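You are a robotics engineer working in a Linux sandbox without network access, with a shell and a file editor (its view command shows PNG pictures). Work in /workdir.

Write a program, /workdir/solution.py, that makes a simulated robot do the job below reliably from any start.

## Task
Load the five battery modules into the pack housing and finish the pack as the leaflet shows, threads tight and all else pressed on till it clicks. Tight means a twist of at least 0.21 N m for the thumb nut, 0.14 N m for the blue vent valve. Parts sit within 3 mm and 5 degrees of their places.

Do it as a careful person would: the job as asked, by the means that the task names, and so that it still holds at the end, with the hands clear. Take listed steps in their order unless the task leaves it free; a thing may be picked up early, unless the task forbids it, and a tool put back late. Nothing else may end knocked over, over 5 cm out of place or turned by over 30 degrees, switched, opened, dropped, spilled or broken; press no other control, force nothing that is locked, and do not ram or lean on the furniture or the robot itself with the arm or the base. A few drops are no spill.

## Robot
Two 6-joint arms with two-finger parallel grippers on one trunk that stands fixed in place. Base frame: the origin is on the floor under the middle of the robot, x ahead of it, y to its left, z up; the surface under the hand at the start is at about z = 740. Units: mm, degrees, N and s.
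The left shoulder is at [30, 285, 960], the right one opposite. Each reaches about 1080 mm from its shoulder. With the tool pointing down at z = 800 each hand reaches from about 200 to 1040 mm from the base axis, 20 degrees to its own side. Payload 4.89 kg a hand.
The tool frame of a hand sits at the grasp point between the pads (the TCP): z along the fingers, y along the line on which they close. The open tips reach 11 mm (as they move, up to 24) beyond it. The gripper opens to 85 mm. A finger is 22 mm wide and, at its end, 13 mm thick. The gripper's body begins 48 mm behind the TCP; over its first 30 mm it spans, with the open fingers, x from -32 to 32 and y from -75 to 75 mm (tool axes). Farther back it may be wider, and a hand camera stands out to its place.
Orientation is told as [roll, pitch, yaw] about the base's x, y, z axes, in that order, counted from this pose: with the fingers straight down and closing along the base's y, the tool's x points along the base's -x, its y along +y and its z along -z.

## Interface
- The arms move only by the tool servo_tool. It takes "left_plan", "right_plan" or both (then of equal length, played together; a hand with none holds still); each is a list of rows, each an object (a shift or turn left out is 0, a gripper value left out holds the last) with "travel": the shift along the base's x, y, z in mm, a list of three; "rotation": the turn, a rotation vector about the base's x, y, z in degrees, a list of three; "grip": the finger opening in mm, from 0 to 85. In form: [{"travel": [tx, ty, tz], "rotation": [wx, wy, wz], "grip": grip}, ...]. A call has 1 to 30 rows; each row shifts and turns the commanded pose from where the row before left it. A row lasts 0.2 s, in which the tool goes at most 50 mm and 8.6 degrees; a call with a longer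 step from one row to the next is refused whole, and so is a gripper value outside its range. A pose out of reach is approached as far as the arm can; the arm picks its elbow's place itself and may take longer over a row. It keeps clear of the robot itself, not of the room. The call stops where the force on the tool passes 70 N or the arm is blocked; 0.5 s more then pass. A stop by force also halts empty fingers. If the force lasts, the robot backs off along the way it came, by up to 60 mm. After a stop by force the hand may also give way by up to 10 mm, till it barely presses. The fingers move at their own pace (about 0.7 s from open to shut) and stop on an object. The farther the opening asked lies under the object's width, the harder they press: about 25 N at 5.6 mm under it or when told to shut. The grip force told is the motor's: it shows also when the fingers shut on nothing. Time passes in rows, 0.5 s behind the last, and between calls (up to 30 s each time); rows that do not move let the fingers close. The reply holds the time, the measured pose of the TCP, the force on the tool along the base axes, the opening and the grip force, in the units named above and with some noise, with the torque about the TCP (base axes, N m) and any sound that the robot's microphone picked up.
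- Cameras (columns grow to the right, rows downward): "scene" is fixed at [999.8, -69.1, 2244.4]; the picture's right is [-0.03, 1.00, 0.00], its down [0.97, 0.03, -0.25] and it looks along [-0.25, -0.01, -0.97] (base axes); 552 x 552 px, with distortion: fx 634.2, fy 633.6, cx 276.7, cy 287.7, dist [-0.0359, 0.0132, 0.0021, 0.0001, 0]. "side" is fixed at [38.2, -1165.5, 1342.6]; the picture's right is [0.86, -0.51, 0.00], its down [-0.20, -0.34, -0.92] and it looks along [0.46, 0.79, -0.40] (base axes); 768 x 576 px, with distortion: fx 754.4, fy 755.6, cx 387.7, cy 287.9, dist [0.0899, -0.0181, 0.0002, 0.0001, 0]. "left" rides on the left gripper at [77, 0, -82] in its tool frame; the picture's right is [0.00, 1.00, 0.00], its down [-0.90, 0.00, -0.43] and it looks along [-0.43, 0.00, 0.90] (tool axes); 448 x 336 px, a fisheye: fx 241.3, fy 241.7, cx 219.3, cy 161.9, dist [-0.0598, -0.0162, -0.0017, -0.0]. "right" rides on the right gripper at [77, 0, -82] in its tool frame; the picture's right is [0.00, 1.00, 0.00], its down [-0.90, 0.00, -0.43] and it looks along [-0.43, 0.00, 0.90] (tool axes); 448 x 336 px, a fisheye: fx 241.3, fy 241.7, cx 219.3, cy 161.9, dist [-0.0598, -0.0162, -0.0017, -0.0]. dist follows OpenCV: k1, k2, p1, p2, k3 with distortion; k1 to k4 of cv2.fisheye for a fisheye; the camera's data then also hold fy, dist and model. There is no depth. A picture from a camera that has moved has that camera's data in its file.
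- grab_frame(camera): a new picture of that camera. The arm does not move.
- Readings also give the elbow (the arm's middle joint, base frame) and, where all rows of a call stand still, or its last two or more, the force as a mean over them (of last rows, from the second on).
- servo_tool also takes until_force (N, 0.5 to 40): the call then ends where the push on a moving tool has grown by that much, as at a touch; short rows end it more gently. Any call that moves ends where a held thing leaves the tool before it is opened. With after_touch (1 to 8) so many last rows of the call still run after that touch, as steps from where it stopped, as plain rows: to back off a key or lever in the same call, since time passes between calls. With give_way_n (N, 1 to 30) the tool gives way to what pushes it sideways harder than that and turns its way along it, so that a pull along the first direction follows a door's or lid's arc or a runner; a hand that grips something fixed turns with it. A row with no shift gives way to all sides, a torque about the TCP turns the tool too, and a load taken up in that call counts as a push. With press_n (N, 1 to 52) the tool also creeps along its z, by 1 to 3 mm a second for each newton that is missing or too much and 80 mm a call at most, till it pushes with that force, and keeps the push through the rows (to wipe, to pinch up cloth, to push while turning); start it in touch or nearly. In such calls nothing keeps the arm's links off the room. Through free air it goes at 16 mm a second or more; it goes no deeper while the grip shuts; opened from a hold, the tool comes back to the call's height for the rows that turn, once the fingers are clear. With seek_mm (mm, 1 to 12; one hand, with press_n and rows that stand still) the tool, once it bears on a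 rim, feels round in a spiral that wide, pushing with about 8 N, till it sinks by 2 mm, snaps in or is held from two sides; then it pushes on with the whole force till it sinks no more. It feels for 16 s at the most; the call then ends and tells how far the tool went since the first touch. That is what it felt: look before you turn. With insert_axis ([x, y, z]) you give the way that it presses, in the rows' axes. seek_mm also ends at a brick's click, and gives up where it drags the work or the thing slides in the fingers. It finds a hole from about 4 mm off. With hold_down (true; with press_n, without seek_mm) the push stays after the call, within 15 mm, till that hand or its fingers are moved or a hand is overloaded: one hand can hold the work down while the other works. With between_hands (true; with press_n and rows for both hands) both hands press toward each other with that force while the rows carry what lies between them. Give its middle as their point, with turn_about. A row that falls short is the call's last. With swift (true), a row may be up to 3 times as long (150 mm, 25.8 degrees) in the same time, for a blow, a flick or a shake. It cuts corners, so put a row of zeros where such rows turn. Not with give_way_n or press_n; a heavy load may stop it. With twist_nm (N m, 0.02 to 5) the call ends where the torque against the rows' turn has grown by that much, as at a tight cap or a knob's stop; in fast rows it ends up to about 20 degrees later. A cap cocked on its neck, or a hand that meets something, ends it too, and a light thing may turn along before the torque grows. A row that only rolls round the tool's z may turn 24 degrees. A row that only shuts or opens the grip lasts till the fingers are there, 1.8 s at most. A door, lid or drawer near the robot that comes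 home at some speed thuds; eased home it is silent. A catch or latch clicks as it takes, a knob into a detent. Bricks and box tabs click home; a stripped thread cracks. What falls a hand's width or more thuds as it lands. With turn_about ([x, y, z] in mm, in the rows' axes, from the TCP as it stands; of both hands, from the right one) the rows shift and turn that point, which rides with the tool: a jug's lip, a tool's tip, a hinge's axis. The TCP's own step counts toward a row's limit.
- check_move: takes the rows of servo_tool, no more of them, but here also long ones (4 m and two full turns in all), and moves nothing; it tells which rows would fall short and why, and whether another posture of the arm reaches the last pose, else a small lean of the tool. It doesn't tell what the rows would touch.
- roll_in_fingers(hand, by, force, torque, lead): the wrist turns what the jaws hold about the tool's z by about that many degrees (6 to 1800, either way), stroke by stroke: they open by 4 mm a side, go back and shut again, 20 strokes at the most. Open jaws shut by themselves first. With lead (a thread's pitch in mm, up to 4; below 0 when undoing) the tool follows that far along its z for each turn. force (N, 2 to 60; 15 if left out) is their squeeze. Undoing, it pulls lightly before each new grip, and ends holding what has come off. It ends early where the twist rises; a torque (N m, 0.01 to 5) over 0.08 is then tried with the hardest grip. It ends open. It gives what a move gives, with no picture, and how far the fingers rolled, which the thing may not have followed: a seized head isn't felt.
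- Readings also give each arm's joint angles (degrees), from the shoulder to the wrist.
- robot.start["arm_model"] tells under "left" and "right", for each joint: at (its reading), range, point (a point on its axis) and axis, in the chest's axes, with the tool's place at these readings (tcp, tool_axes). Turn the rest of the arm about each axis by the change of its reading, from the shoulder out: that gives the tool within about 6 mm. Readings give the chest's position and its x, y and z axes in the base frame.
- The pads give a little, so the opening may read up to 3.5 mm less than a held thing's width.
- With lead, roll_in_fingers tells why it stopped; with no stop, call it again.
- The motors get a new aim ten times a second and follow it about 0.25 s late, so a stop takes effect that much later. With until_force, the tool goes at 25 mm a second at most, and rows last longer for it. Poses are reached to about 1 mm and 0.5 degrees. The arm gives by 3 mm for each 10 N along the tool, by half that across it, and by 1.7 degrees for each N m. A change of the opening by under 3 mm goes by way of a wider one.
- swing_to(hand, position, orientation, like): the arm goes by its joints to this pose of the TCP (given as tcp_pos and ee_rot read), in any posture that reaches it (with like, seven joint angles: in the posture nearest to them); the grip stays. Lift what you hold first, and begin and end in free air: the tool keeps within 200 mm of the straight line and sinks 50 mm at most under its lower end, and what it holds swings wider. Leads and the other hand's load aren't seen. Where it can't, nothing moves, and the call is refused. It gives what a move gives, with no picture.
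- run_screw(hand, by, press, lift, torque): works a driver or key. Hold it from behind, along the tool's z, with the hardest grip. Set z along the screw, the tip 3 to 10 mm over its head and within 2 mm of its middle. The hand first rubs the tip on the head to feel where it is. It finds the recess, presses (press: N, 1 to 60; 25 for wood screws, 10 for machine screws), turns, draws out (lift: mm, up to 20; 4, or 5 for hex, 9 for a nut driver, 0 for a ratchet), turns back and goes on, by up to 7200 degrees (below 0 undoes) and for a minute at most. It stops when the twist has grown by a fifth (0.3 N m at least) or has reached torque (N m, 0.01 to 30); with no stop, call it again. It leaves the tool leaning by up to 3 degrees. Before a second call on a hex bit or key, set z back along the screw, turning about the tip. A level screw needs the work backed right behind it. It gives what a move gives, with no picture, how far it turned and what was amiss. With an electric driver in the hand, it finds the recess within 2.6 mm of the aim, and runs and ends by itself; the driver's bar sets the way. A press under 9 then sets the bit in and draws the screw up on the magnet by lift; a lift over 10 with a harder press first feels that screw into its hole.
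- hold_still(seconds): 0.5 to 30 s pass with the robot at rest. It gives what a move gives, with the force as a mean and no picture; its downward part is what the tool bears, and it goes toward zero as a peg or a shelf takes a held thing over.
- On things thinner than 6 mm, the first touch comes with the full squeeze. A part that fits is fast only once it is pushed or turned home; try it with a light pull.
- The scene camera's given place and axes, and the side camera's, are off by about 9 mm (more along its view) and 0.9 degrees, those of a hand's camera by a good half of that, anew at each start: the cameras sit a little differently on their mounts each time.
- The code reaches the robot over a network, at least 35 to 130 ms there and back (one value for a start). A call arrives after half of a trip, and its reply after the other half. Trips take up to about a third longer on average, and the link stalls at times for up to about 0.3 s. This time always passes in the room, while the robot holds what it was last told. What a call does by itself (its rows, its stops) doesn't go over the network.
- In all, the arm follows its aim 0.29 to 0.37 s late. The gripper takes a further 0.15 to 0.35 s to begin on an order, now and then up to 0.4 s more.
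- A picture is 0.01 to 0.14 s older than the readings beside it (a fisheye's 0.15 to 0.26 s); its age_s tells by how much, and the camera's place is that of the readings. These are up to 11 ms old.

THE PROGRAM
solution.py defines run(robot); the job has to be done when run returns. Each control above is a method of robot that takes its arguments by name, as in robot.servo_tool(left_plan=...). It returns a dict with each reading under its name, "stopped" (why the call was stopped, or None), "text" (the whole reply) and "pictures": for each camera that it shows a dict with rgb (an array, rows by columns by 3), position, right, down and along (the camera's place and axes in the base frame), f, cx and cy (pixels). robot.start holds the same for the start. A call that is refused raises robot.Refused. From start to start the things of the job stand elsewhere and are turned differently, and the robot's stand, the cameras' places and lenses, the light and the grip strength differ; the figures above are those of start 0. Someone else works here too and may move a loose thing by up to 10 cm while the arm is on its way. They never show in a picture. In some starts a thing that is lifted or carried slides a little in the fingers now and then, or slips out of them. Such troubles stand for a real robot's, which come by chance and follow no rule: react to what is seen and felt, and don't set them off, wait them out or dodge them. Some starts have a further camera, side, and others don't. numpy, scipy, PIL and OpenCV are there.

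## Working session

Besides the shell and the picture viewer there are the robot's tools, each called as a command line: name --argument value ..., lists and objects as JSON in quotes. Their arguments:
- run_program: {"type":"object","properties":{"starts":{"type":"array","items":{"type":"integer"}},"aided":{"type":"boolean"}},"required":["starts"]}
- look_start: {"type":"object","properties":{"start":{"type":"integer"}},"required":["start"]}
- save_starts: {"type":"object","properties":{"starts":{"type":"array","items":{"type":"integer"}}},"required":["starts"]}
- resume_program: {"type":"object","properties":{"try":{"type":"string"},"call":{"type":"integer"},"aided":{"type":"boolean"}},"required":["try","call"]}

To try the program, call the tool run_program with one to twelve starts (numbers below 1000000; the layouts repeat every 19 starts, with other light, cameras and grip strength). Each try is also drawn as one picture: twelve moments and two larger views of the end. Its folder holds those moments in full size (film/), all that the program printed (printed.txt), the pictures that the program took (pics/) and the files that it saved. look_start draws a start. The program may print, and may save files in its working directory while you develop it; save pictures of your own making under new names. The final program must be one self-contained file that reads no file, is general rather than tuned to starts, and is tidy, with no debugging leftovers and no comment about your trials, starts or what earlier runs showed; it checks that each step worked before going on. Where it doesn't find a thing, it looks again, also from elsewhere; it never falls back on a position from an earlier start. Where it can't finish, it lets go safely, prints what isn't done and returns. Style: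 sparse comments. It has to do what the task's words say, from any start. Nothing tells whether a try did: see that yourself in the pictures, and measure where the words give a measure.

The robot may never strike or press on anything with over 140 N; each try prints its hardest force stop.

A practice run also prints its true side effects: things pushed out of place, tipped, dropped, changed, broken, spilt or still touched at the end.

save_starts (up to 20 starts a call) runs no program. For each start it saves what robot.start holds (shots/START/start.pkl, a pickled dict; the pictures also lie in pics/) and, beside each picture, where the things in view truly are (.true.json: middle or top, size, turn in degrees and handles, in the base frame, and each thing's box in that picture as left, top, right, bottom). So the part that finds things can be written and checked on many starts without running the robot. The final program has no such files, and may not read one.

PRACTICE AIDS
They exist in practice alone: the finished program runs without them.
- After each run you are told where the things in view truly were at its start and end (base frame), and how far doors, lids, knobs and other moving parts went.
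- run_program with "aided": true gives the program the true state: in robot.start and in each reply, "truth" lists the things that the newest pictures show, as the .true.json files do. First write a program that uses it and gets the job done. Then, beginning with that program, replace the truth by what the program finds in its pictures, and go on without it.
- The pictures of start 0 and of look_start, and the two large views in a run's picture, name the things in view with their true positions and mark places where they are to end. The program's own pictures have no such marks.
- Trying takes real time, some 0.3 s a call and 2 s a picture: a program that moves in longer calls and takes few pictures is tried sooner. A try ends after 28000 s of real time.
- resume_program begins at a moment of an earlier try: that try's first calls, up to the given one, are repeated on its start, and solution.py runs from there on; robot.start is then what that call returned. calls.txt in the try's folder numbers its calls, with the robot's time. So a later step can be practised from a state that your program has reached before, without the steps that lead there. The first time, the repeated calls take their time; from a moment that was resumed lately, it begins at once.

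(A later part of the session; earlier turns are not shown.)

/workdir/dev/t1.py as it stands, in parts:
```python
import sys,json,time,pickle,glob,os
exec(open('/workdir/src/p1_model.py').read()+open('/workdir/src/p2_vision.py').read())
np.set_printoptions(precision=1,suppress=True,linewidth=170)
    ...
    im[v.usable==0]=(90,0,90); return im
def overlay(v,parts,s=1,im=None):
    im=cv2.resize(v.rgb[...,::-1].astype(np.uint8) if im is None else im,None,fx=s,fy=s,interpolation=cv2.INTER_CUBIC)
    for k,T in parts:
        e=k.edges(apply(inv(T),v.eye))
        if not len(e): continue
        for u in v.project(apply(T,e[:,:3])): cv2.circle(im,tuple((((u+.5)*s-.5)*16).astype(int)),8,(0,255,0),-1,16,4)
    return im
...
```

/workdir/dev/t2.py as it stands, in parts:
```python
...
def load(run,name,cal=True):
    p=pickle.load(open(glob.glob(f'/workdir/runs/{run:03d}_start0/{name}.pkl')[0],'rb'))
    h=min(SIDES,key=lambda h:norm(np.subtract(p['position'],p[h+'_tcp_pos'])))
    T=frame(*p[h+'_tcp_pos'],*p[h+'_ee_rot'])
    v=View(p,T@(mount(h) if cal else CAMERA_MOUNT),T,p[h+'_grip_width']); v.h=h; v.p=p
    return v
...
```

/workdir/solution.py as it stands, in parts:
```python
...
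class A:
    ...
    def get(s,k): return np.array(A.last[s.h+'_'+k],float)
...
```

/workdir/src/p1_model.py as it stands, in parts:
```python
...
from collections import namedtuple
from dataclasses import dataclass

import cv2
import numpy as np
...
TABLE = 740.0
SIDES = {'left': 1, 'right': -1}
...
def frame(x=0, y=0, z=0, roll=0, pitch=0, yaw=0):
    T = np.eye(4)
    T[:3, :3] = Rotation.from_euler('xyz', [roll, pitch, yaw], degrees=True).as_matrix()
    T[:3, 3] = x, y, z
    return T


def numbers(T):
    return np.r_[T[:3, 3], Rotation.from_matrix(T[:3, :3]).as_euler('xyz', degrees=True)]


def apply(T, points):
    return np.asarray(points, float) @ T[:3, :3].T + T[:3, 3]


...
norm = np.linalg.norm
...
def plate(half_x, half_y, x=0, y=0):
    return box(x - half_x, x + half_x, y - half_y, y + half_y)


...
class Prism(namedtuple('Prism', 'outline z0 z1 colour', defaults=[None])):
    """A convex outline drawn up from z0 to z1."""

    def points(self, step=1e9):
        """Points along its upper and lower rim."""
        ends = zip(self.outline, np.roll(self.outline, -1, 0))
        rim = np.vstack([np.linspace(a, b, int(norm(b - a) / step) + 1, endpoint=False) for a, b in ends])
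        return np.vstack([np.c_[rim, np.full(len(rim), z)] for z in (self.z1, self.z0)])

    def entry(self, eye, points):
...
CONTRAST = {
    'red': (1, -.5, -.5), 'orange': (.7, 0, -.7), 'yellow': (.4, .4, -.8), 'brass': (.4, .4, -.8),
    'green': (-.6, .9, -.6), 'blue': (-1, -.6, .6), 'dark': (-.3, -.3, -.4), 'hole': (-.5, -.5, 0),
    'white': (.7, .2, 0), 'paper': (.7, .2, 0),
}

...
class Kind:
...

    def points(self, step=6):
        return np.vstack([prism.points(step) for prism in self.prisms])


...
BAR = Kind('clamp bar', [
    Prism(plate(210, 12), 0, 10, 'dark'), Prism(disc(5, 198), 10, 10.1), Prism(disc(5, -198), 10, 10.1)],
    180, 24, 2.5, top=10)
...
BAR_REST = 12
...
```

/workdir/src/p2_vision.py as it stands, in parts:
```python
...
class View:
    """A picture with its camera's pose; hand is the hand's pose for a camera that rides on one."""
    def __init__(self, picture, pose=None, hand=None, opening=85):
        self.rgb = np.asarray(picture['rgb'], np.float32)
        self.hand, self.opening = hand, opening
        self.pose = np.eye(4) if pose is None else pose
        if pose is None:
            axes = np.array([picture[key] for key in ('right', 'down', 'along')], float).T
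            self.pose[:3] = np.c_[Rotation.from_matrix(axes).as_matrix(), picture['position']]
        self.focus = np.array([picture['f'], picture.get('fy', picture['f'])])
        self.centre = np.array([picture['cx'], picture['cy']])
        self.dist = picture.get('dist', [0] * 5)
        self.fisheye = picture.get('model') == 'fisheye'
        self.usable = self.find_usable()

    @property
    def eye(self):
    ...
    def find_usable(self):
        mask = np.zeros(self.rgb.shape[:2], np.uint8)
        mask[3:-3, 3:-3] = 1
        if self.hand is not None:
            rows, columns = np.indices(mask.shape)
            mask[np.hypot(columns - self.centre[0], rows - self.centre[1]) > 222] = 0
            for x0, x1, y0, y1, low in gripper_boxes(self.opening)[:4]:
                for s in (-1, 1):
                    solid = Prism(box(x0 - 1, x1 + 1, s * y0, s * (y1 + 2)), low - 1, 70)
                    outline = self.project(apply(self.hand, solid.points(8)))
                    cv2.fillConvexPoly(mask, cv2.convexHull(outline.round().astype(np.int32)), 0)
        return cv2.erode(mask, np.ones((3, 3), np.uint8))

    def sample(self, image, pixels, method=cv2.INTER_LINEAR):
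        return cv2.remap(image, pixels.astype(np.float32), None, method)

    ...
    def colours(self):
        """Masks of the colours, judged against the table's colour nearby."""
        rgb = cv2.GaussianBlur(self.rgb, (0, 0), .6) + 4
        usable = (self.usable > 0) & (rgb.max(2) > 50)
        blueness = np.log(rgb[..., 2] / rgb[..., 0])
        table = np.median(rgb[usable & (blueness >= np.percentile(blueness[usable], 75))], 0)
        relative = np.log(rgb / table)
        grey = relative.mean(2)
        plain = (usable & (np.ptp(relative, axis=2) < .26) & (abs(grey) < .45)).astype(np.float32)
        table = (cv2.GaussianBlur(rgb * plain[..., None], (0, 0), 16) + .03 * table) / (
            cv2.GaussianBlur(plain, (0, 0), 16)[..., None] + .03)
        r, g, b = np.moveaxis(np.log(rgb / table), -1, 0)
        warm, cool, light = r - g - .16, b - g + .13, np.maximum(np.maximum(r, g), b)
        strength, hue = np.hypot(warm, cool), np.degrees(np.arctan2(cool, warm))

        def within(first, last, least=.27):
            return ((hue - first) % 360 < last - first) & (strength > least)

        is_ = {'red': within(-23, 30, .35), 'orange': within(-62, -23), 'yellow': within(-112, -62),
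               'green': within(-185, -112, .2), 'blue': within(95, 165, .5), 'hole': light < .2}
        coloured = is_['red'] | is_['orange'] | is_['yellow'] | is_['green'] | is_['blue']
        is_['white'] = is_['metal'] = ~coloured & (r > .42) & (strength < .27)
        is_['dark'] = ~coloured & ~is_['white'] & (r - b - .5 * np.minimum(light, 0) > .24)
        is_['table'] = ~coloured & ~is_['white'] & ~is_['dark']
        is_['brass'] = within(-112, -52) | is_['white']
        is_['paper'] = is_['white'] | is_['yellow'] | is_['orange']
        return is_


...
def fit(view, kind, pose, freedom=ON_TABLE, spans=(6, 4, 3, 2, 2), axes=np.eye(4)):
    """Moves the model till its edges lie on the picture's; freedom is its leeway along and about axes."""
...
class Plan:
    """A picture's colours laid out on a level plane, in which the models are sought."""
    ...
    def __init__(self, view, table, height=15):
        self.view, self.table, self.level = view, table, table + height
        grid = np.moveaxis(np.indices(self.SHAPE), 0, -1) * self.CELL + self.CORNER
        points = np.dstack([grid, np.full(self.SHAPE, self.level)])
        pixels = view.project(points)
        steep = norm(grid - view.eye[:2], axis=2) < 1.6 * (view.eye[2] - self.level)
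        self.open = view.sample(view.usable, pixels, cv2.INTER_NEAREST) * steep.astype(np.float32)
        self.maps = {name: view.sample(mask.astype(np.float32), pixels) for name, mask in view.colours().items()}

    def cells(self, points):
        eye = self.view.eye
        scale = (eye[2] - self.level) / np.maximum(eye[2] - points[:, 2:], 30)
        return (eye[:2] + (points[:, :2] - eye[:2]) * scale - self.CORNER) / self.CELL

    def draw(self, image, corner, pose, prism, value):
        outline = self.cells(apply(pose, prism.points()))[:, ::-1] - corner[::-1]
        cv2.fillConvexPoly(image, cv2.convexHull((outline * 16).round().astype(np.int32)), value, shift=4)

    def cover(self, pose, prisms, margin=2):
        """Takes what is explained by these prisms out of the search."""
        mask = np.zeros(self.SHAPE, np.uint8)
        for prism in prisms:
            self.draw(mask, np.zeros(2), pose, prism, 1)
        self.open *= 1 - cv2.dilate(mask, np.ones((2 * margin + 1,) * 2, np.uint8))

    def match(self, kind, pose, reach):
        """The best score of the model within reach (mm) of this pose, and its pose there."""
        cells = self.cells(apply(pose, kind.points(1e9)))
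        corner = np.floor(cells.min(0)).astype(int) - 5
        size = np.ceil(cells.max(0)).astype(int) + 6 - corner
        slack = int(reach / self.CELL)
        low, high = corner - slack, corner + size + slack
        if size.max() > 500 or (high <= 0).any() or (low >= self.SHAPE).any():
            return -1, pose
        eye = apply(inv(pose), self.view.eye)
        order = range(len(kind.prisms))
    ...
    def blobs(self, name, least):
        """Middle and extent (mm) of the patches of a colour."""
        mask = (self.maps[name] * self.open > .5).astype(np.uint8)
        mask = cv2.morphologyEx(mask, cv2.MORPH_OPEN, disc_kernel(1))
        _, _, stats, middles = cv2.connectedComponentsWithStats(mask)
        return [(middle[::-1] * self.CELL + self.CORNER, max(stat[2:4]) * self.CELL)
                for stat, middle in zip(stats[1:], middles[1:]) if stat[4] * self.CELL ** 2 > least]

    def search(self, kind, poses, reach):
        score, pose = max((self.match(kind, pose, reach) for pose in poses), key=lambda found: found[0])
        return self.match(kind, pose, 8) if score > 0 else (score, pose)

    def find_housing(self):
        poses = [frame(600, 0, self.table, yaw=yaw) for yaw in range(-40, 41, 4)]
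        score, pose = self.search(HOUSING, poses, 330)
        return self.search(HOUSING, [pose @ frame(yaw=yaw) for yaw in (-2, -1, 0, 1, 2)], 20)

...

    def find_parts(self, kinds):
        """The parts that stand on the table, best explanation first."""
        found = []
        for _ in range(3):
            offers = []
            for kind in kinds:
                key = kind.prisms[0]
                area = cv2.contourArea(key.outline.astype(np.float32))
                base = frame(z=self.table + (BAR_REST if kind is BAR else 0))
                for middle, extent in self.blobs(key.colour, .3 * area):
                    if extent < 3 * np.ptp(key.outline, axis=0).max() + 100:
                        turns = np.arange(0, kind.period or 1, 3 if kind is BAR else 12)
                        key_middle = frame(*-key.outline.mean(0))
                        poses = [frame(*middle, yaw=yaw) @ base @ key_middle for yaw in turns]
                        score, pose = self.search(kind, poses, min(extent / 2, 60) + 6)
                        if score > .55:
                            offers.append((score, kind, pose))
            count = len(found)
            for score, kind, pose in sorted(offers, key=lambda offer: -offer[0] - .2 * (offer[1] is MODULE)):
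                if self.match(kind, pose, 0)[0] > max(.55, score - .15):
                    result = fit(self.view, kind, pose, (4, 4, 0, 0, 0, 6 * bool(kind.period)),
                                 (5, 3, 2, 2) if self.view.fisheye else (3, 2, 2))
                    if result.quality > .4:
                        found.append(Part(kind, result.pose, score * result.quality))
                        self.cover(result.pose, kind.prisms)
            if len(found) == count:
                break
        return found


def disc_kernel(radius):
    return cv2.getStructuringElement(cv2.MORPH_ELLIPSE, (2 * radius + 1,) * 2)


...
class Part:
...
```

View /workdir/pics/a.png

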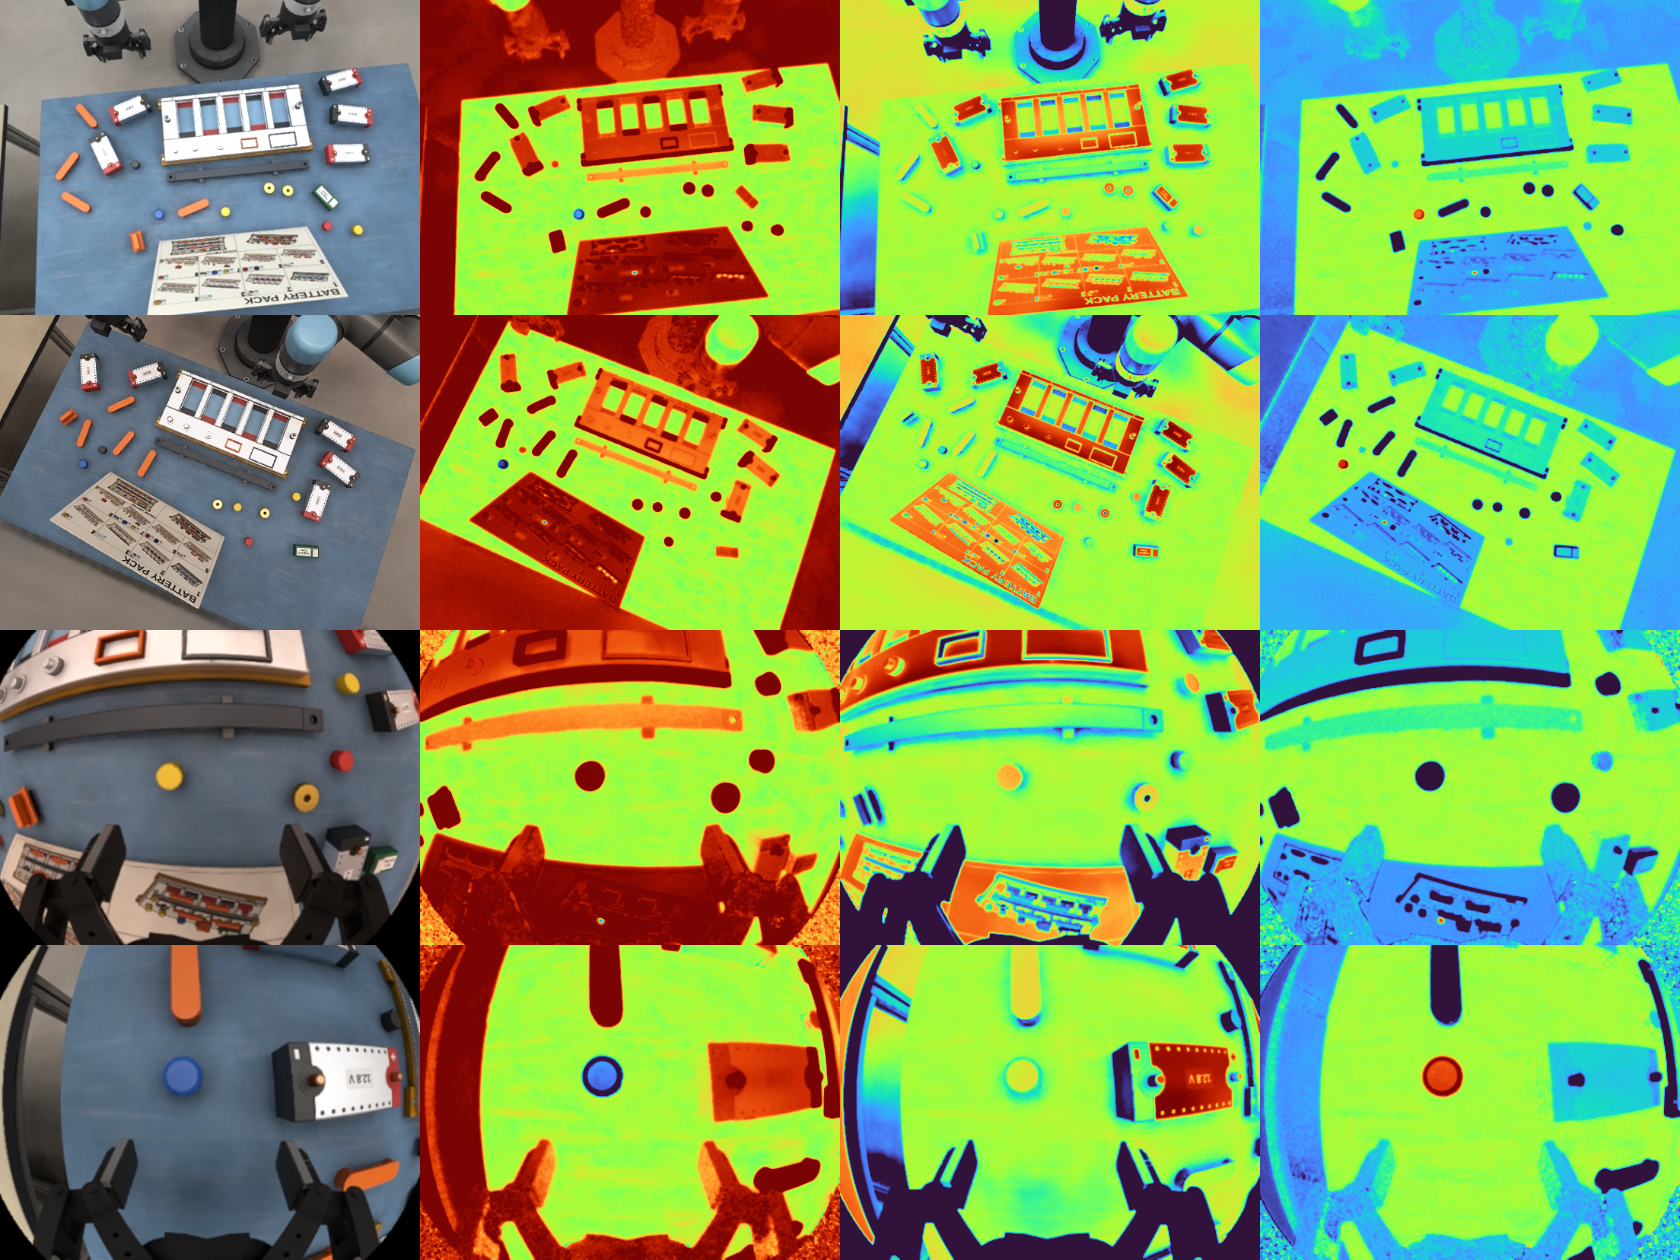

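```bash
cd /workdir; python - <<'EOF'
import re,pickle
print({k:round(float(v),2) for k,v in pickle.load(open('dev/par_tcp.pkl','rb')).items()})
s=open('src/p1_model.py').read()
s=s.replace('''    def points(self, step=1e9):
        """Points along its upper and lower rim."""
        ends = zip(self.outline, np.roll(self.outline, -1, 0))
        rim = np.vstack([np.linspace(a, b, int(norm(b - a) / step) + 1, endpoint=False) for a, b in ends])
        return np.vstack([np.c_[rim, np.full(len(rim), z)] for z in (self.z1, self.z0)])
''','''    @cached_property
    def points(self):
        """Points along its upper and lower rim."""
        ends = zip(self.outline, np.roll(self.outline, -1, 0))
        rim = np.vstack([np.linspace(a, b, int(norm(b - a) / 7) + 1, endpoint=False) for a, b in ends])
        return np.vstack([np.c_[rim, np.full(len(rim), z)] for z in (self.z1, self.z0)])
''')
s=s.replace("from dataclasses import dataclass\n","from dataclasses import dataclass\nfrom functools import cached_property\n")
s=s.replace('''    def points(self, step=6):
        return np.vstack([prism.points(step) for prism in self.prisms])
''','''    @cached_property
    def points(self):
        return np.vstack([prism.points for prism in self.prisms])
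''')
s=s.replace('''    'red': (1, -.5, -.5), 'orange': (.7, 0, -.7), 'yellow': (.4, .4, -.8), 'brass': (.4, .4, -.8),
    'green': (-.6, .9, -.6), 'blue': (-1, -.6, .6), 'dark': (-.3, -.3, -.4), 'hole': (-.5, -.5, 0),
    'white': (.7, .2, 0), 'paper': (.7, .2, 0),
''','''    'red': (.8, -.6, -.2), 'orange': (.6, 0, -.8), 'yellow': (.3, .4, -.9), 'brass': (.3, .4, -.9),
    'green': (-.7, .9, -.4), 'blue': (-.7, -.6, 1.1), 'dark': (-.3, -.3, -.4), 'grey': (1, 0, -1.3),
    'hole': (-.5, -.5, 0), 'white': (.7, .2, 0), 'paper': (.7, .2, 0),
''')
s=s.replace("Prism(plate(210, 12), 0, 10, 'dark')","Prism(plate(210, 12), 0, 10, 'grey')")
open('src/p1_model.py','w').write(s)

s=open('src/p2_vision.py').read()
s=s.replace("""        self.usable = self.find_usable()
""","""        self.usable = self.find_usable()
        self.rgb *= 110 / self.table_colour()
""")
s=s.replace("self.rgb = np.asarray(picture['rgb'], np.float32)","self.rgb = np.array(picture['rgb'], np.float32) + 3")
s=s.replace("solid.points(8)","solid.points")
s=s.replace("prism.points()","prism.points").replace("kind.points(1e9)","kind.points")
s=s.replace('''    def sample(self, image''','''    def table_colour(self):
        """The table is the large bluish surface; all colours are told relative to it."""
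        rgb = cv2.blur(self.rgb, (5, 5))
        rgb = rgb[(self.usable > 0) & (rgb.max(2) > 45)]
        blueness = np.log(rgb[:, 2] / rgb[:, 0])
        return np.median(rgb[abs(blueness - np.percentile(blueness, 88)) < .1], 0)

    def sample(self, image''')
a=s.index("        rgb = cv2.GaussianBlur(self.rgb, (0, 0), .6) + 4"); b=s.index("        r, g, b = np.moveaxis")
s=s[:a]+'''        rgb = cv2.GaussianBlur(self.rgb, (0, 0), .6)
        relative = np.log(rgb / 110)
        plain = np.float32(self.usable * (np.ptp(relative, axis=2) < .15) * (abs(relative.mean(2)) < .6))
        table = (cv2.GaussianBlur(rgb * plain[..., None], (0, 0), 16) + .03 * 110) / (
            cv2.GaussianBlur(plain, (0, 0), 16)[..., None] + .03)
'''+s[b:]
s=s.replace("'blue': within(95, 165, .5), 'hole': light < .2}","'blue': (b - g > .13) & (b - r > .13),\n               'hole': r < cv2.medianBlur(r, 5) - .1 if not self.fisheye else light < .2}")
s=s.replace("is_['dark'] = ~coloured & ~is_['white'] & (r - b - .5 * np.minimum(light, 0) > .24)","is_['dark'] = is_['grey'] = ~coloured & ~is_['white'] & ((r - b > .125) | (light < -.8))")
s=s.replace('''    def cells(self, points):''','''    def keep_to_table(self):
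        _, labels, stats, _ = cv2.connectedComponentsWithStats(
            cv2.erode(np.uint8(self.maps['table'] * self.open > .5), disc_kernel(2)))
        wide = 1 + np.flatnonzero(stats[1:, 4] > .25 * stats[1:, 4].max(initial=0))
        hull = np.zeros(self.SHAPE, np.uint8)
        if len(wide):
            cv2.fillConvexPoly(hull, cv2.convexHull(cv2.findNonZero(np.uint8(np.isin(labels, wide)))), 1)
        return hull

    def cells(self, points):''')
a=s.index("    def find_parts"); b=s.index("def disc_kernel")
s=s[:a]+'''    def offers(self, kind):
        """Poses of this kind that would explain one of the patches of its colour."""
        key = kind.prisms[0]
        base = frame(*-key.outline.mean(0), self.table + (BAR_REST if kind is BAR else 0))
        turns = np.arange(0, kind.period or 1, 3 if kind is BAR else 12)
        for middle, extent in self.blobs(key.colour, .3 * cv2.contourArea(np.float32(key.outline))):
            poses = [frame(*middle, yaw=yaw) @ base for yaw in turns]
            score, pose = self.search(kind, poses, min(extent / 2, 60) + 6)
            if score > .55:
                result = fit(self.view, kind, pose, (4, 4, 0, 0, 0, 6 * bool(kind.period)),
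                             (5, 3, 2, 2) if self.view.fisheye else (3, 2, 2))
                if result.quality > .4:
                    yield Part(kind, result.pose, score * result.quality), score

    def find_parts(self, kinds):
        """The parts that stand on the table; large ones explain a patch before small ones."""
        found = []
        for group in ([kind for kind in kinds if kind.length > 60], [kind for kind in kinds if kind.length <= 60]):
            for _ in range(3):
                count = len(found)
                offers = [offer for kind in group for offer in self.offers(kind)]
                for part, score in sorted(offers, key=lambda offer: -offer[0].trust):
                    if self.match(part.kind, part.pose, 2)[0] > max(.55, score - .15):
                        found.append(part)
                        self.cover(part.pose, part.kind.prisms)
                if len(found) == count:
                    break
        return found


'''+s[b:]
s=s.replace("""        self.maps = {name: view.sample(mask.astype(np.float32), pixels) for name, mask in view.colours().items()}
""","""        self.maps = {name: view.sample(np.float32(mask), pixels) for name, mask in view.colours().items()}
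        self.tabletop = self.find_tabletop()
""").replace("def keep_to_table","def find_tabletop")
s=s.replace("mask = (self.maps[name] * self.open > .5).astype(np.uint8)","mask = np.uint8(self.maps[name] * self.open * self.tabletop > .5)")
open('src/p2_vision.py','w').write(s)
s=open('src/p1_model.py').read()
s=s.replace('''        return np.vstack([prism.points for prism in self.prisms])
''','''        return np.vstack([prism.points for prism in self.prisms])

    @cached_property
    def length(self):
        return np.ptp(self.points[:, 0])
''')
open('src/p1_model.py','w').write(s)
EOF
cd dev; sed -i 's/v.rgb\[...,::-1\].astype(np.uint8) if im/show(v) if im/; s/^def overlay/def show(v): return np.clip(v.rgb[...,::-1]*[1.15,1,.85],0,255).astype(np.uint8)\ndef overlay/' t1.py
(python t1.py 0 1 2 3 4 5 6 7 8 9 > /tmp/a.txt 2>&1 & python t1.py 10 11 12 13 14 15 16 17 18 > /tmp/b.txt 2>&1; wait); cat /tmp/a.txt /tmp/b.txt | sed 's/np.float32//g; s/np.float64//g'
```

```text
{'hx': 584.96, 'hy': -29.92, 'hyaw': 0.03, 'zf': 762.02, 'zt': 778.06, 'pitch': 72.04, 'a': 39.39, 'b': 57.53, 'w': 24.43, 'L': 213.54, 'far': 123.46, 'bw': 28.31, 'bl': 61.0, 'dx': 0.0, 'dy': -0.02, 'dz': 0.38, 'dyaw': -0.02, 'l0': -2.08, 'l1': 3.07, 'l2': 3.71, 'l3': 0.19, 'l4': -0.22, 'l5': 0.39, 'r0': 7.23, 'r1': -0.49, 'r2': -8.05, 'r3': -0.04, 'r4': -0.08, 'r5': -0.55}
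0 H 0.61 [600.  -16.2   0. ] 0.88 L 0.63 [928.6  -4. ] -3 t [ 3.3  0.8 10.4] {'clamp bar': 1, 'black pole cover': 1} mintrust 0.3
1 H 0.51 [551.4  58.8  -1. ] 0.74 L 0.75 [908.3  94.3] -8 t [3.1 1.1 8.5] {'black pole cover': 4} mintrust 0.32
2 H 0.52 [537.2 -22.3   0. ] 0.62 L 0.56 [ 878.5 -101.8] -3 t [2.9 1.2 9.1] {'module': -1, 'black pole cover': 3} mintrust 0.31
3 H 0.44 [567.7 101.    0. ] 0.61 L 0.58 [912.6 107.1] -2 t [3.  1.  7.9] {'link': -1, 'thumb nut': -1, 'coolant cap': 1} mintrust 0.41
4 H 0.64 [591.9  16.2   0. ] 0.89 L 0.63 [940.9 -76.9] -7 t [2.6 0.9 5.3] {} mintrust 0.56
5 H 0.49 [595.9  75.   -2. ] 0.77 L 0.73 [950.5 176.8] -6 t [3.  1.  9.3] {'clamp bar': 1} mintrust 0.25
6 H 0.49 [ 478.8 -137.3    1. ] 0.35 L 0.55 [825.6  27.7] -2 t [ 3.3  0.9 14.9] {'module': -1, 'clamp bar': 2, 'black pole cover': 1} mintrust 0.26
7 H 0.53 [598.   36.4  -1. ] 0.82 L 0.5 [954.9  40. ] 1 t [ 3.4  1.4 15.3] {'clamp bar': 3, 'link': -1, 'black pole cover': 1} mintrust 0.29
8 H 0.54 [666.7 -84.8   1. ] 0.72 L 0.53 [966.1  28. ] -6 t [2.7 1.1 9.8] {'module': -2, 'clamp bar': 1, 'link': -1, 'service plug': -1, 'black pole cover': 4} mintrust 0.3
9 H 0.57 [537.2 -44.6   0. ] 0.74 L 0.57 [892.9  25.4] -4 t [ 3.8  1.3 12.2] {'module': -2, 'link': -1, 'red pole cover': -1, 'black pole cover': 1} mintrust 0.38
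10 H 0.54 [476.8 -28.3   0. ] 0.75 L 0.62 [817.4 -61.2] -1 t [2.8 1.2 6.1] {'module': -2, 'clamp bar': -1, 'controller': -1, 'black pole cover': 3} mintrust 0.26
11 H 0.59 [488.6  20.2   0. ] 0.89 L 0.58 [847.2 -49. ] 3 t [3.2 1.4 9.3] {'module': -3, 'controller': -1, 'link': -1, 'service plug': -1, 'black pole cover': 3} mintrust 0.26
12 H 0.49 [656.8  64.9   0. ] 0.57 L 0.62 [957.6 112.8] 0 t [ 2.7  1.2 11.7] {'clamp bar': 2, 'link': -3, 'black pole cover': 2} mintrust 0.25
13 H 0.66 [624.3 -26.3   0. ] 0.85 L 0.73 [969.2 -64.3] -1 t [2.7 0.8 5.1] {} mintrust 0.35
14 H 0.6 [533.1 -32.4   0. ] 0.65 L 0.65 [893.3 -36.3] 5 t [2.6 0.9 5. ] {'controller': -1} mintrust 0.45
15 H 0.64 [622.2 -36.4   1. ] 0.88 L 0.74 [973.7  61.3] -1 t [2.8 0.9 5.2] {'black pole cover': 1} mintrust 0.27
16 H 0.48 [492.6  72.9  -5. ] 0.84 L 0.65 [834.1  40.6] -7 t [2.8 0.9 7.4] {'black pole cover': 4} mintrust 0.25
17 H 0.4 [614.2 -14.2   0. ] 0.49 L 0.58 [974.4  68.3] -8 t [2.9 1.2 9.2] {'module': -3, 'clamp bar': -1, 'link': -1, 'coolant cap': -1, 'black pole cover': 1} mintrust 0.26
18 H 0.53 [583.8  62.8   0. ] 0.66 L 0.56 [927.4  17. ] -3 t [ 3.7  1.2 14.3] {'module': -2, 'clamp bar': 1, 'link': -1, 'black pole cover': 3} mintrust 0.25
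```

```bash
cd /workdir/dev; python t1.py 6 11 17 >/dev/null
```

```text
(no output)
```

View /workdir/pics/a.png

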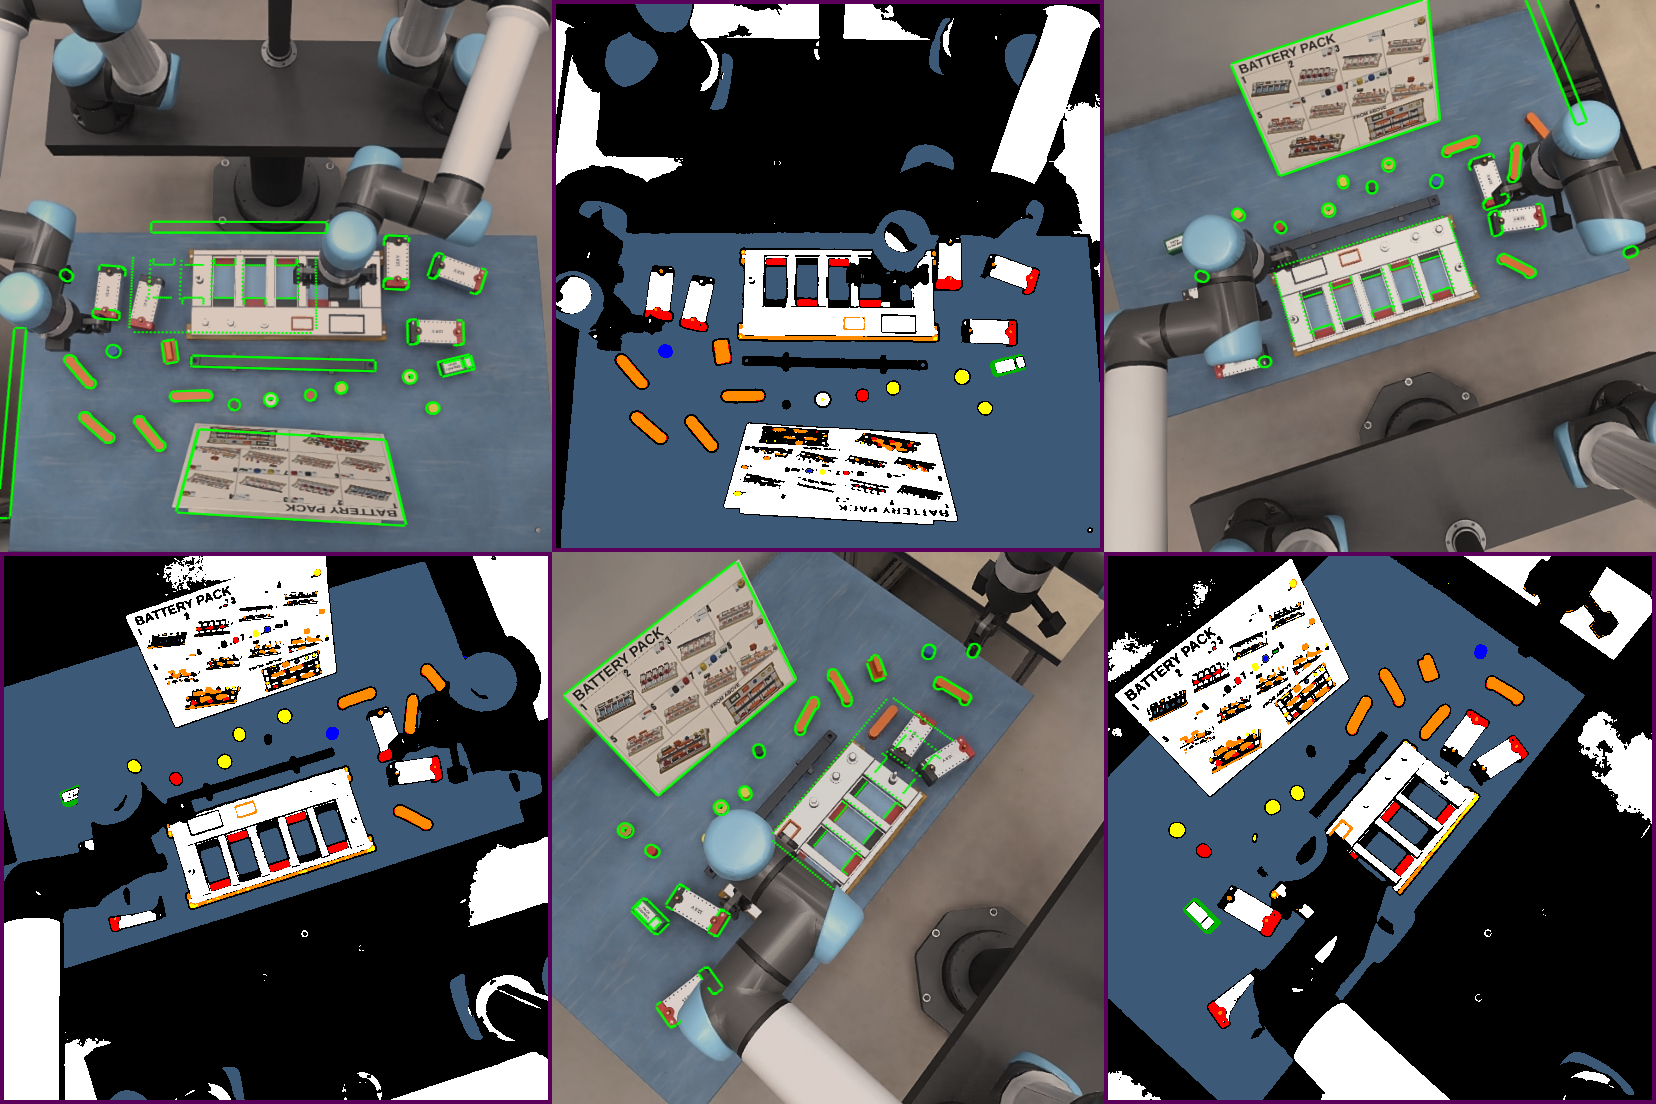

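```bash
cd /workdir; cat > src/p3_arm.py <<'EOF'


# ---------------------------------------------------------------- the arms

class Trouble(Exception):
    """A step didn't go as it should."""


class Arm:
    """One arm. Its aim is where its rows have sent it, with a yaw that counts whole turns."""

    def __init__(self, robot, name):
        self.robot, self.name, self.side = robot, name, SIDES[name]
        self.reply = robot.start
        self.shoulder = np.add(robot.start['chest position'], robot.start['arm_model'][name]['point'][0])
        self.mount = CAMERA_MOUNT
        self.held = None
        self.sync()

    def read(self, key):
        return np.array(self.reply[f'{self.name}_{key}'], float)

    @property
    def measured(self):
        joints, angles = self.read('joint angles'), self.read('ee_rot')
        angles[2] += 360 * round((self.side * (joints[6] - joints[0]) - angles[2]) / 360)
        return np.r_[self.read('tcp_pos'), angles]

    @property
    def pose(self):
        return frame(*self.measured)

    @property
    def opening(self):
        return float(self.read('grip_width'))

    @property
    def wrench(self):
        return np.r_[self.read('force'), self.read('moment')]

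    def sync(self):
        self.aim, self.doubt = self.measured, 1

    def posture(self, hand):
        """Stretch of the arm, its azimuth, the turn of the last joint, and points on the wrist."""
        axis = hand[:3, 2]
        wrist = hand[:3, 3] + 242 * axis
        dx, dy, _ = wrist - self.shoulder
        azimuth = np.arctan2(dy, dx) + self.side * np.arcsin(min(1, 134 / np.hypot(dx, dy)))
        lateral = np.array([-np.sin(azimuth), np.cos(azimuth), 0])
        outward = np.cross(lateral, axis) / norm(np.cross(lateral, axis))
        forearm = wrist - 100 * outward + self.side * 134 * lateral
        turn = np.arctan2(np.cross(outward, hand[:3, 0]) @ axis, outward @ hand[:3, 0])
        return (norm(forearm - self.shoulder), np.degrees(azimuth), np.degrees(turn),
                np.array([wrist, wrist - 100 * outward, forearm]))

    def reaches(self, hand):
        stretch, _, turn, _ = self.posture(hand)
        return stretch < 808 and abs(turn) < 163 and self.side * hand[1, 3] > -290

    def unwound(self, hand):
        _, azimuth, turn, _ = self.posture(hand)
        goal = numbers(hand)
        goal[5] += 360 * round((azimuth + turn - goal[5]) / 360)
        return goal

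    def play(self, rows, **options):
        self.reply = self.robot.servo_tool(**{f'{self.name}_plan': rows}, **options)
        return self.reply['stopped']

    def rest(self, rows=3):
        self.play([{}] * rows)

    def grip(self, opening):
        self.play([{'grip': float(np.clip(opening, 0, 85))}])

    def go(self, goal, pace=45, rest=0, grip=None, **options):
        """Goes straight to goal; tells whether a touch that was asked for ended the way."""
        change = goal - self.aim
        count = int(np.ceil(max(norm(change[:3]) / pace, norm(change[3:]) / 8, 1)))
        poses = [frame(*at) for at in np.linspace(self.aim, goal, count + 1)]
        rows = [{'travel': (b - a)[:3, 3].tolist(),
                 'rotation': Rotation.from_matrix((b @ inv(a))[:3, :3]).as_rotvec(degrees=True).tolist()}
                for a, b in zip(poses, poses[1:])] + [{}] * rest
        if grip is not None:
            rows[0]['grip'] = float(np.clip(grip, 0, 85))
        for first in range(0, len(rows), 30):
            if self.play(rows[first:first + 30], **options):
                if 'until_force' in options and 'as was asked' in self.reply['text']:
                    self.aim = np.r_[goal[:2], self.measured[2], goal[3:]]
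                    return True
                self.sync()
                raise Trouble(self.reply['stopped'])
        self.aim = np.array(goal, float)
        self.doubt += min(.5, norm(change[:3]) / 500 + norm(change[3:]) / 200)
        if norm((self.aim - self.measured)[:2]) > 10:
            self.sync()
            raise Trouble('the arm fell short')
        return False

    def go_level(self, z, **options):
        return self.go(np.r_[self.aim[:2], z, self.aim[3:]], **options)

    def line_up(self, goal):
        """Comes down on goal in short steps, whose mean error corrects the aim."""
        for height in (9, 6, 3, 0):
            if height < 9:
                gain = self.doubt / (self.doubt + 1)
                self.aim = self.aim + gain * (self.measured - self.aim)
                self.doubt = self.doubt * (1 - gain) + .02
            self.go(goal + [0, 0, height, 0, 0, 0], pace=20, rest=1)

    def look(self):
        self.rest(2)
        picture = self.robot.grab_frame(camera=self.name)['pictures'][self.name]
        return View(picture, self.pose @ self.mount, self.pose, self.opening)

    def facing(self, point, distance, roll, pitch, yaw):
        """The hand's pose in which its camera looks at point."""
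        turn = frame(0, 0, 0, roll, pitch, yaw)
        return frame(*point - apply(turn @ self.mount, [0, 0, distance])) @ turn
EOF
python - <<'EOF'
import pickle,numpy as np
print({tuple(np.round(pickle.load(open(f'/workdir/shots/{n}/start.pkl','rb'))['chest position'])) for n in range(19)})
print({tuple(pickle.load(open(f'/workdir/shots/{n}/start.pkl','rb'))[h+'_ee_rot']) for n in range(19) for h in ('left','right')})
for k in range(12):
    p=pickle.load(open(f'/workdir/runs/003_start0/cal_left_{k}.pkl','rb')); print(k,p['left_tcp_pos'],p['left_ee_rot'])
EOF
grep -h -m3 -i "touch" runs/013_start0/printed.txt | head -3; grep -rh "as was asked" runs/00[5-9]*/printed.txt | head -2;  grep -rh "left the tool" runs/*/printed.txt | head -2; head -5 runs/013_start0/calls.txt
```

```text
{(np.float64(-0.0), np.float64(0.0), np.float64(960.0))}
{(-0.1, 0.0, 0.1), (0.0, 0.0, 0.0), (0.0, 0.0, 0.1)}
0 [678.7, 2.9, 897.4] [-0.2, -0.1, 0.2]
1 [636.5, 131.0, 848.4] [-0.2, 0.2, -0.3]
2 [635.9, -132.8, 846.6] [0.2, -0.2, 0.3]
3 [621.1, 77.2, 901.9] [-0.2, 0.2, 89.5]
4 [620.4, -77.8, 896.9] [0.1, 0.1, -89.6]
5 [651.6, 132.6, 827.2] [-0.4, 19.9, 44.6]
6 [650.1, -133.1, 826.5] [0.1, 20.1, -44.8]
7 [715.6, 2.0, 873.2] [-0.1, 24.9, -0.3]
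8 [719.6, -80.7, 824.3] [0.0, 24.6, 0.4]
9 [723.1, 78.9, 791.5] [0.0, 25.0, -0.2]
10 [614.9, 41.5, 896.8] [-0.2, 0.2, 150.1]
11 [643.3, -1.3, 998.6] [0.1, 20.0, -0.2]
  down exp 811.5 583.7 -101.8 811.4 R 0.1 -0.2 -0.4 F 0.2 -0.1 -2.1 M -0.03 0.14 0.02 g 51.9 24.4 stopped in row 8 (right hand): touch
  down exp 809.6 604.7 -173.3 822.9 R -0.2 0.2 0.0 F -0.3 0.3 -4.5 M 0.0 -0.09 -0.01 g 52.0 24.6 stopped in row 3 (right hand): touch
  down 540.0 -137.1 835.8 R 0.1 0.0 90.0 F 1.6 -1.3 -2.0 M -0.09 0.02 -0.02 g 22.1 24.7 heard: snap | stopped in row 9 (right hand): touch
servo_tool 759.6 -2.4 799.3 R -0.1 0.1 0.6 F 1.8 -0.1 -2.1 M 0.05 0.12 0.03 g 16.4 0.1 stops so far: 1, the hardest at 75 N | stopped in row 3 (right hand): the held thing left the tool {'stopped in row 3 (right hand)'}
1 1.7 s servo_tool
2 4.4 s servo_tool
3 5.5 s servo_tool
4 8.7 s servo_tool
5 10.2 s servo_tool
```

```bash
cd /workdir; cat > src/dev_tail.py <<'EOF'


import pickle, time, traceback
LOG = open('log.txt', 'w')
def log(*a):
    print(*[np.round(x, 2).tolist() if isinstance(x, (np.ndarray, float, np.floating)) else x for x in a], file=LOG, flush=True)
class Recorder:
    def __init__(s, robot):
        s.r, s.start, s.Refused, s.n, s.last, s.calls = robot, robot.start, robot.Refused, 0, robot.start, 0
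    def __getattr__(s, name):
        def call(**k):
            o = getattr(s.r, name)(**k); s.calls += 1
            if name == 'grab_frame':
                p = dict(o['pictures'][k['camera']]); p['camera'] = k['camera']; p['truth'] = o.get('truth')
                p['rgb'] = cv2.imencode('.png', np.asarray(p['rgb']))[1]
                p.update({key: v for key, v in s.last.items() if key.startswith(('left_', 'right_'))})
                pickle.dump(p, open(f'v{s.n:03d}.pkl', 'wb')); log(f'   #{s.calls} view {s.n}', k['camera']); s.n += 1
                return o
            s.last = o; h = 'left' if 'left_plan' in k or k.get('hand') == 'left' else 'right'
            ex = [l[:110] for l in o['text'].split('\n') if not l.startswith(('t:', 'left_', 'right_', 'chest', 'left joints', 'right joints', 'stops so far'))]
            f = lambda key: ' '.join(str(x) for x in o[f'{h}_{key}'])
            log(f'   #{s.calls} {o["t"]}', h[0], len(k.get(h + '_plan', [])), f('tcp_pos'), 'R', f('ee_rot'), 'F', f('force'), 'M', f('moment'), 'g', o[h + '_grip_width'], o[h + '_grasp_force'], ' | '.join(ex))
            return o
        return call
_run = run
def run(robot):
    t = time.time()
    try: _run(Recorder(robot))
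    except Exception: print(traceback.format_exc()[-1500:])
    print('real', round(time.time() - t), 'cpu', round(time.process_time()))
EOF
cat > /tmp/p4.py <<'EOF'


def run(robot):
    arms = [Arm(robot, name) for name in SIDES]
    def park(arm): arm.go(np.array([400, 500 * arm.side, 1060, 0, 0, 0.]), grip=85)
    for arm in arms: park(arm)
    arms[1].rest()
    view = View(robot.grab_frame(camera='scene')['pictures']['scene'])
    score, H = Plan(view, TABLE).find_housing()
    print(round(score, 2), numbers(H).round(1))
    for arm in arms:
        s = arm.side
        for y, d, roll, pitch, yaw in [(60, 250, 0, 0, 70), (0, 230, 0, 25, 0), (40, 250, 0, -15, 0), (0, 240, -22, 10, 0), (-40, 220, 0, 0, -10), (0, 230, 0, 0, -100), (60, 240, 0, 0, -170)]:
            hand = arm.facing(apply(H, [24, y * s, 30]), d, roll * s, pitch, yaw * s)
            if not arm.reaches(hand): print('no', arm.name, yaw, np.round(arm.posture(hand)[:3])); continue
            arm.go(arm.unwound(hand)); arm.look()
        for x, y, yaw in [(H[0, 3] + 170, H[1, 3] + 60 * s, 0), (720, H[1, 3] + 330 * s, 0), (520, H[1, 3] + 330 * s, 40)]:
            hand = frame(x, y, 865, yaw=yaw)
            if arm.reaches(hand): arm.go(arm.unwound(hand)); arm.look()
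        park(arm)
EOF
cat src/p1_model.py src/p2_vision.py src/p3_arm.py /tmp/p4.py src/dev_tail.py > solution.py; python -c "import ast;ast.parse(open('solution.py').read())"
```

```text
(no output)
```

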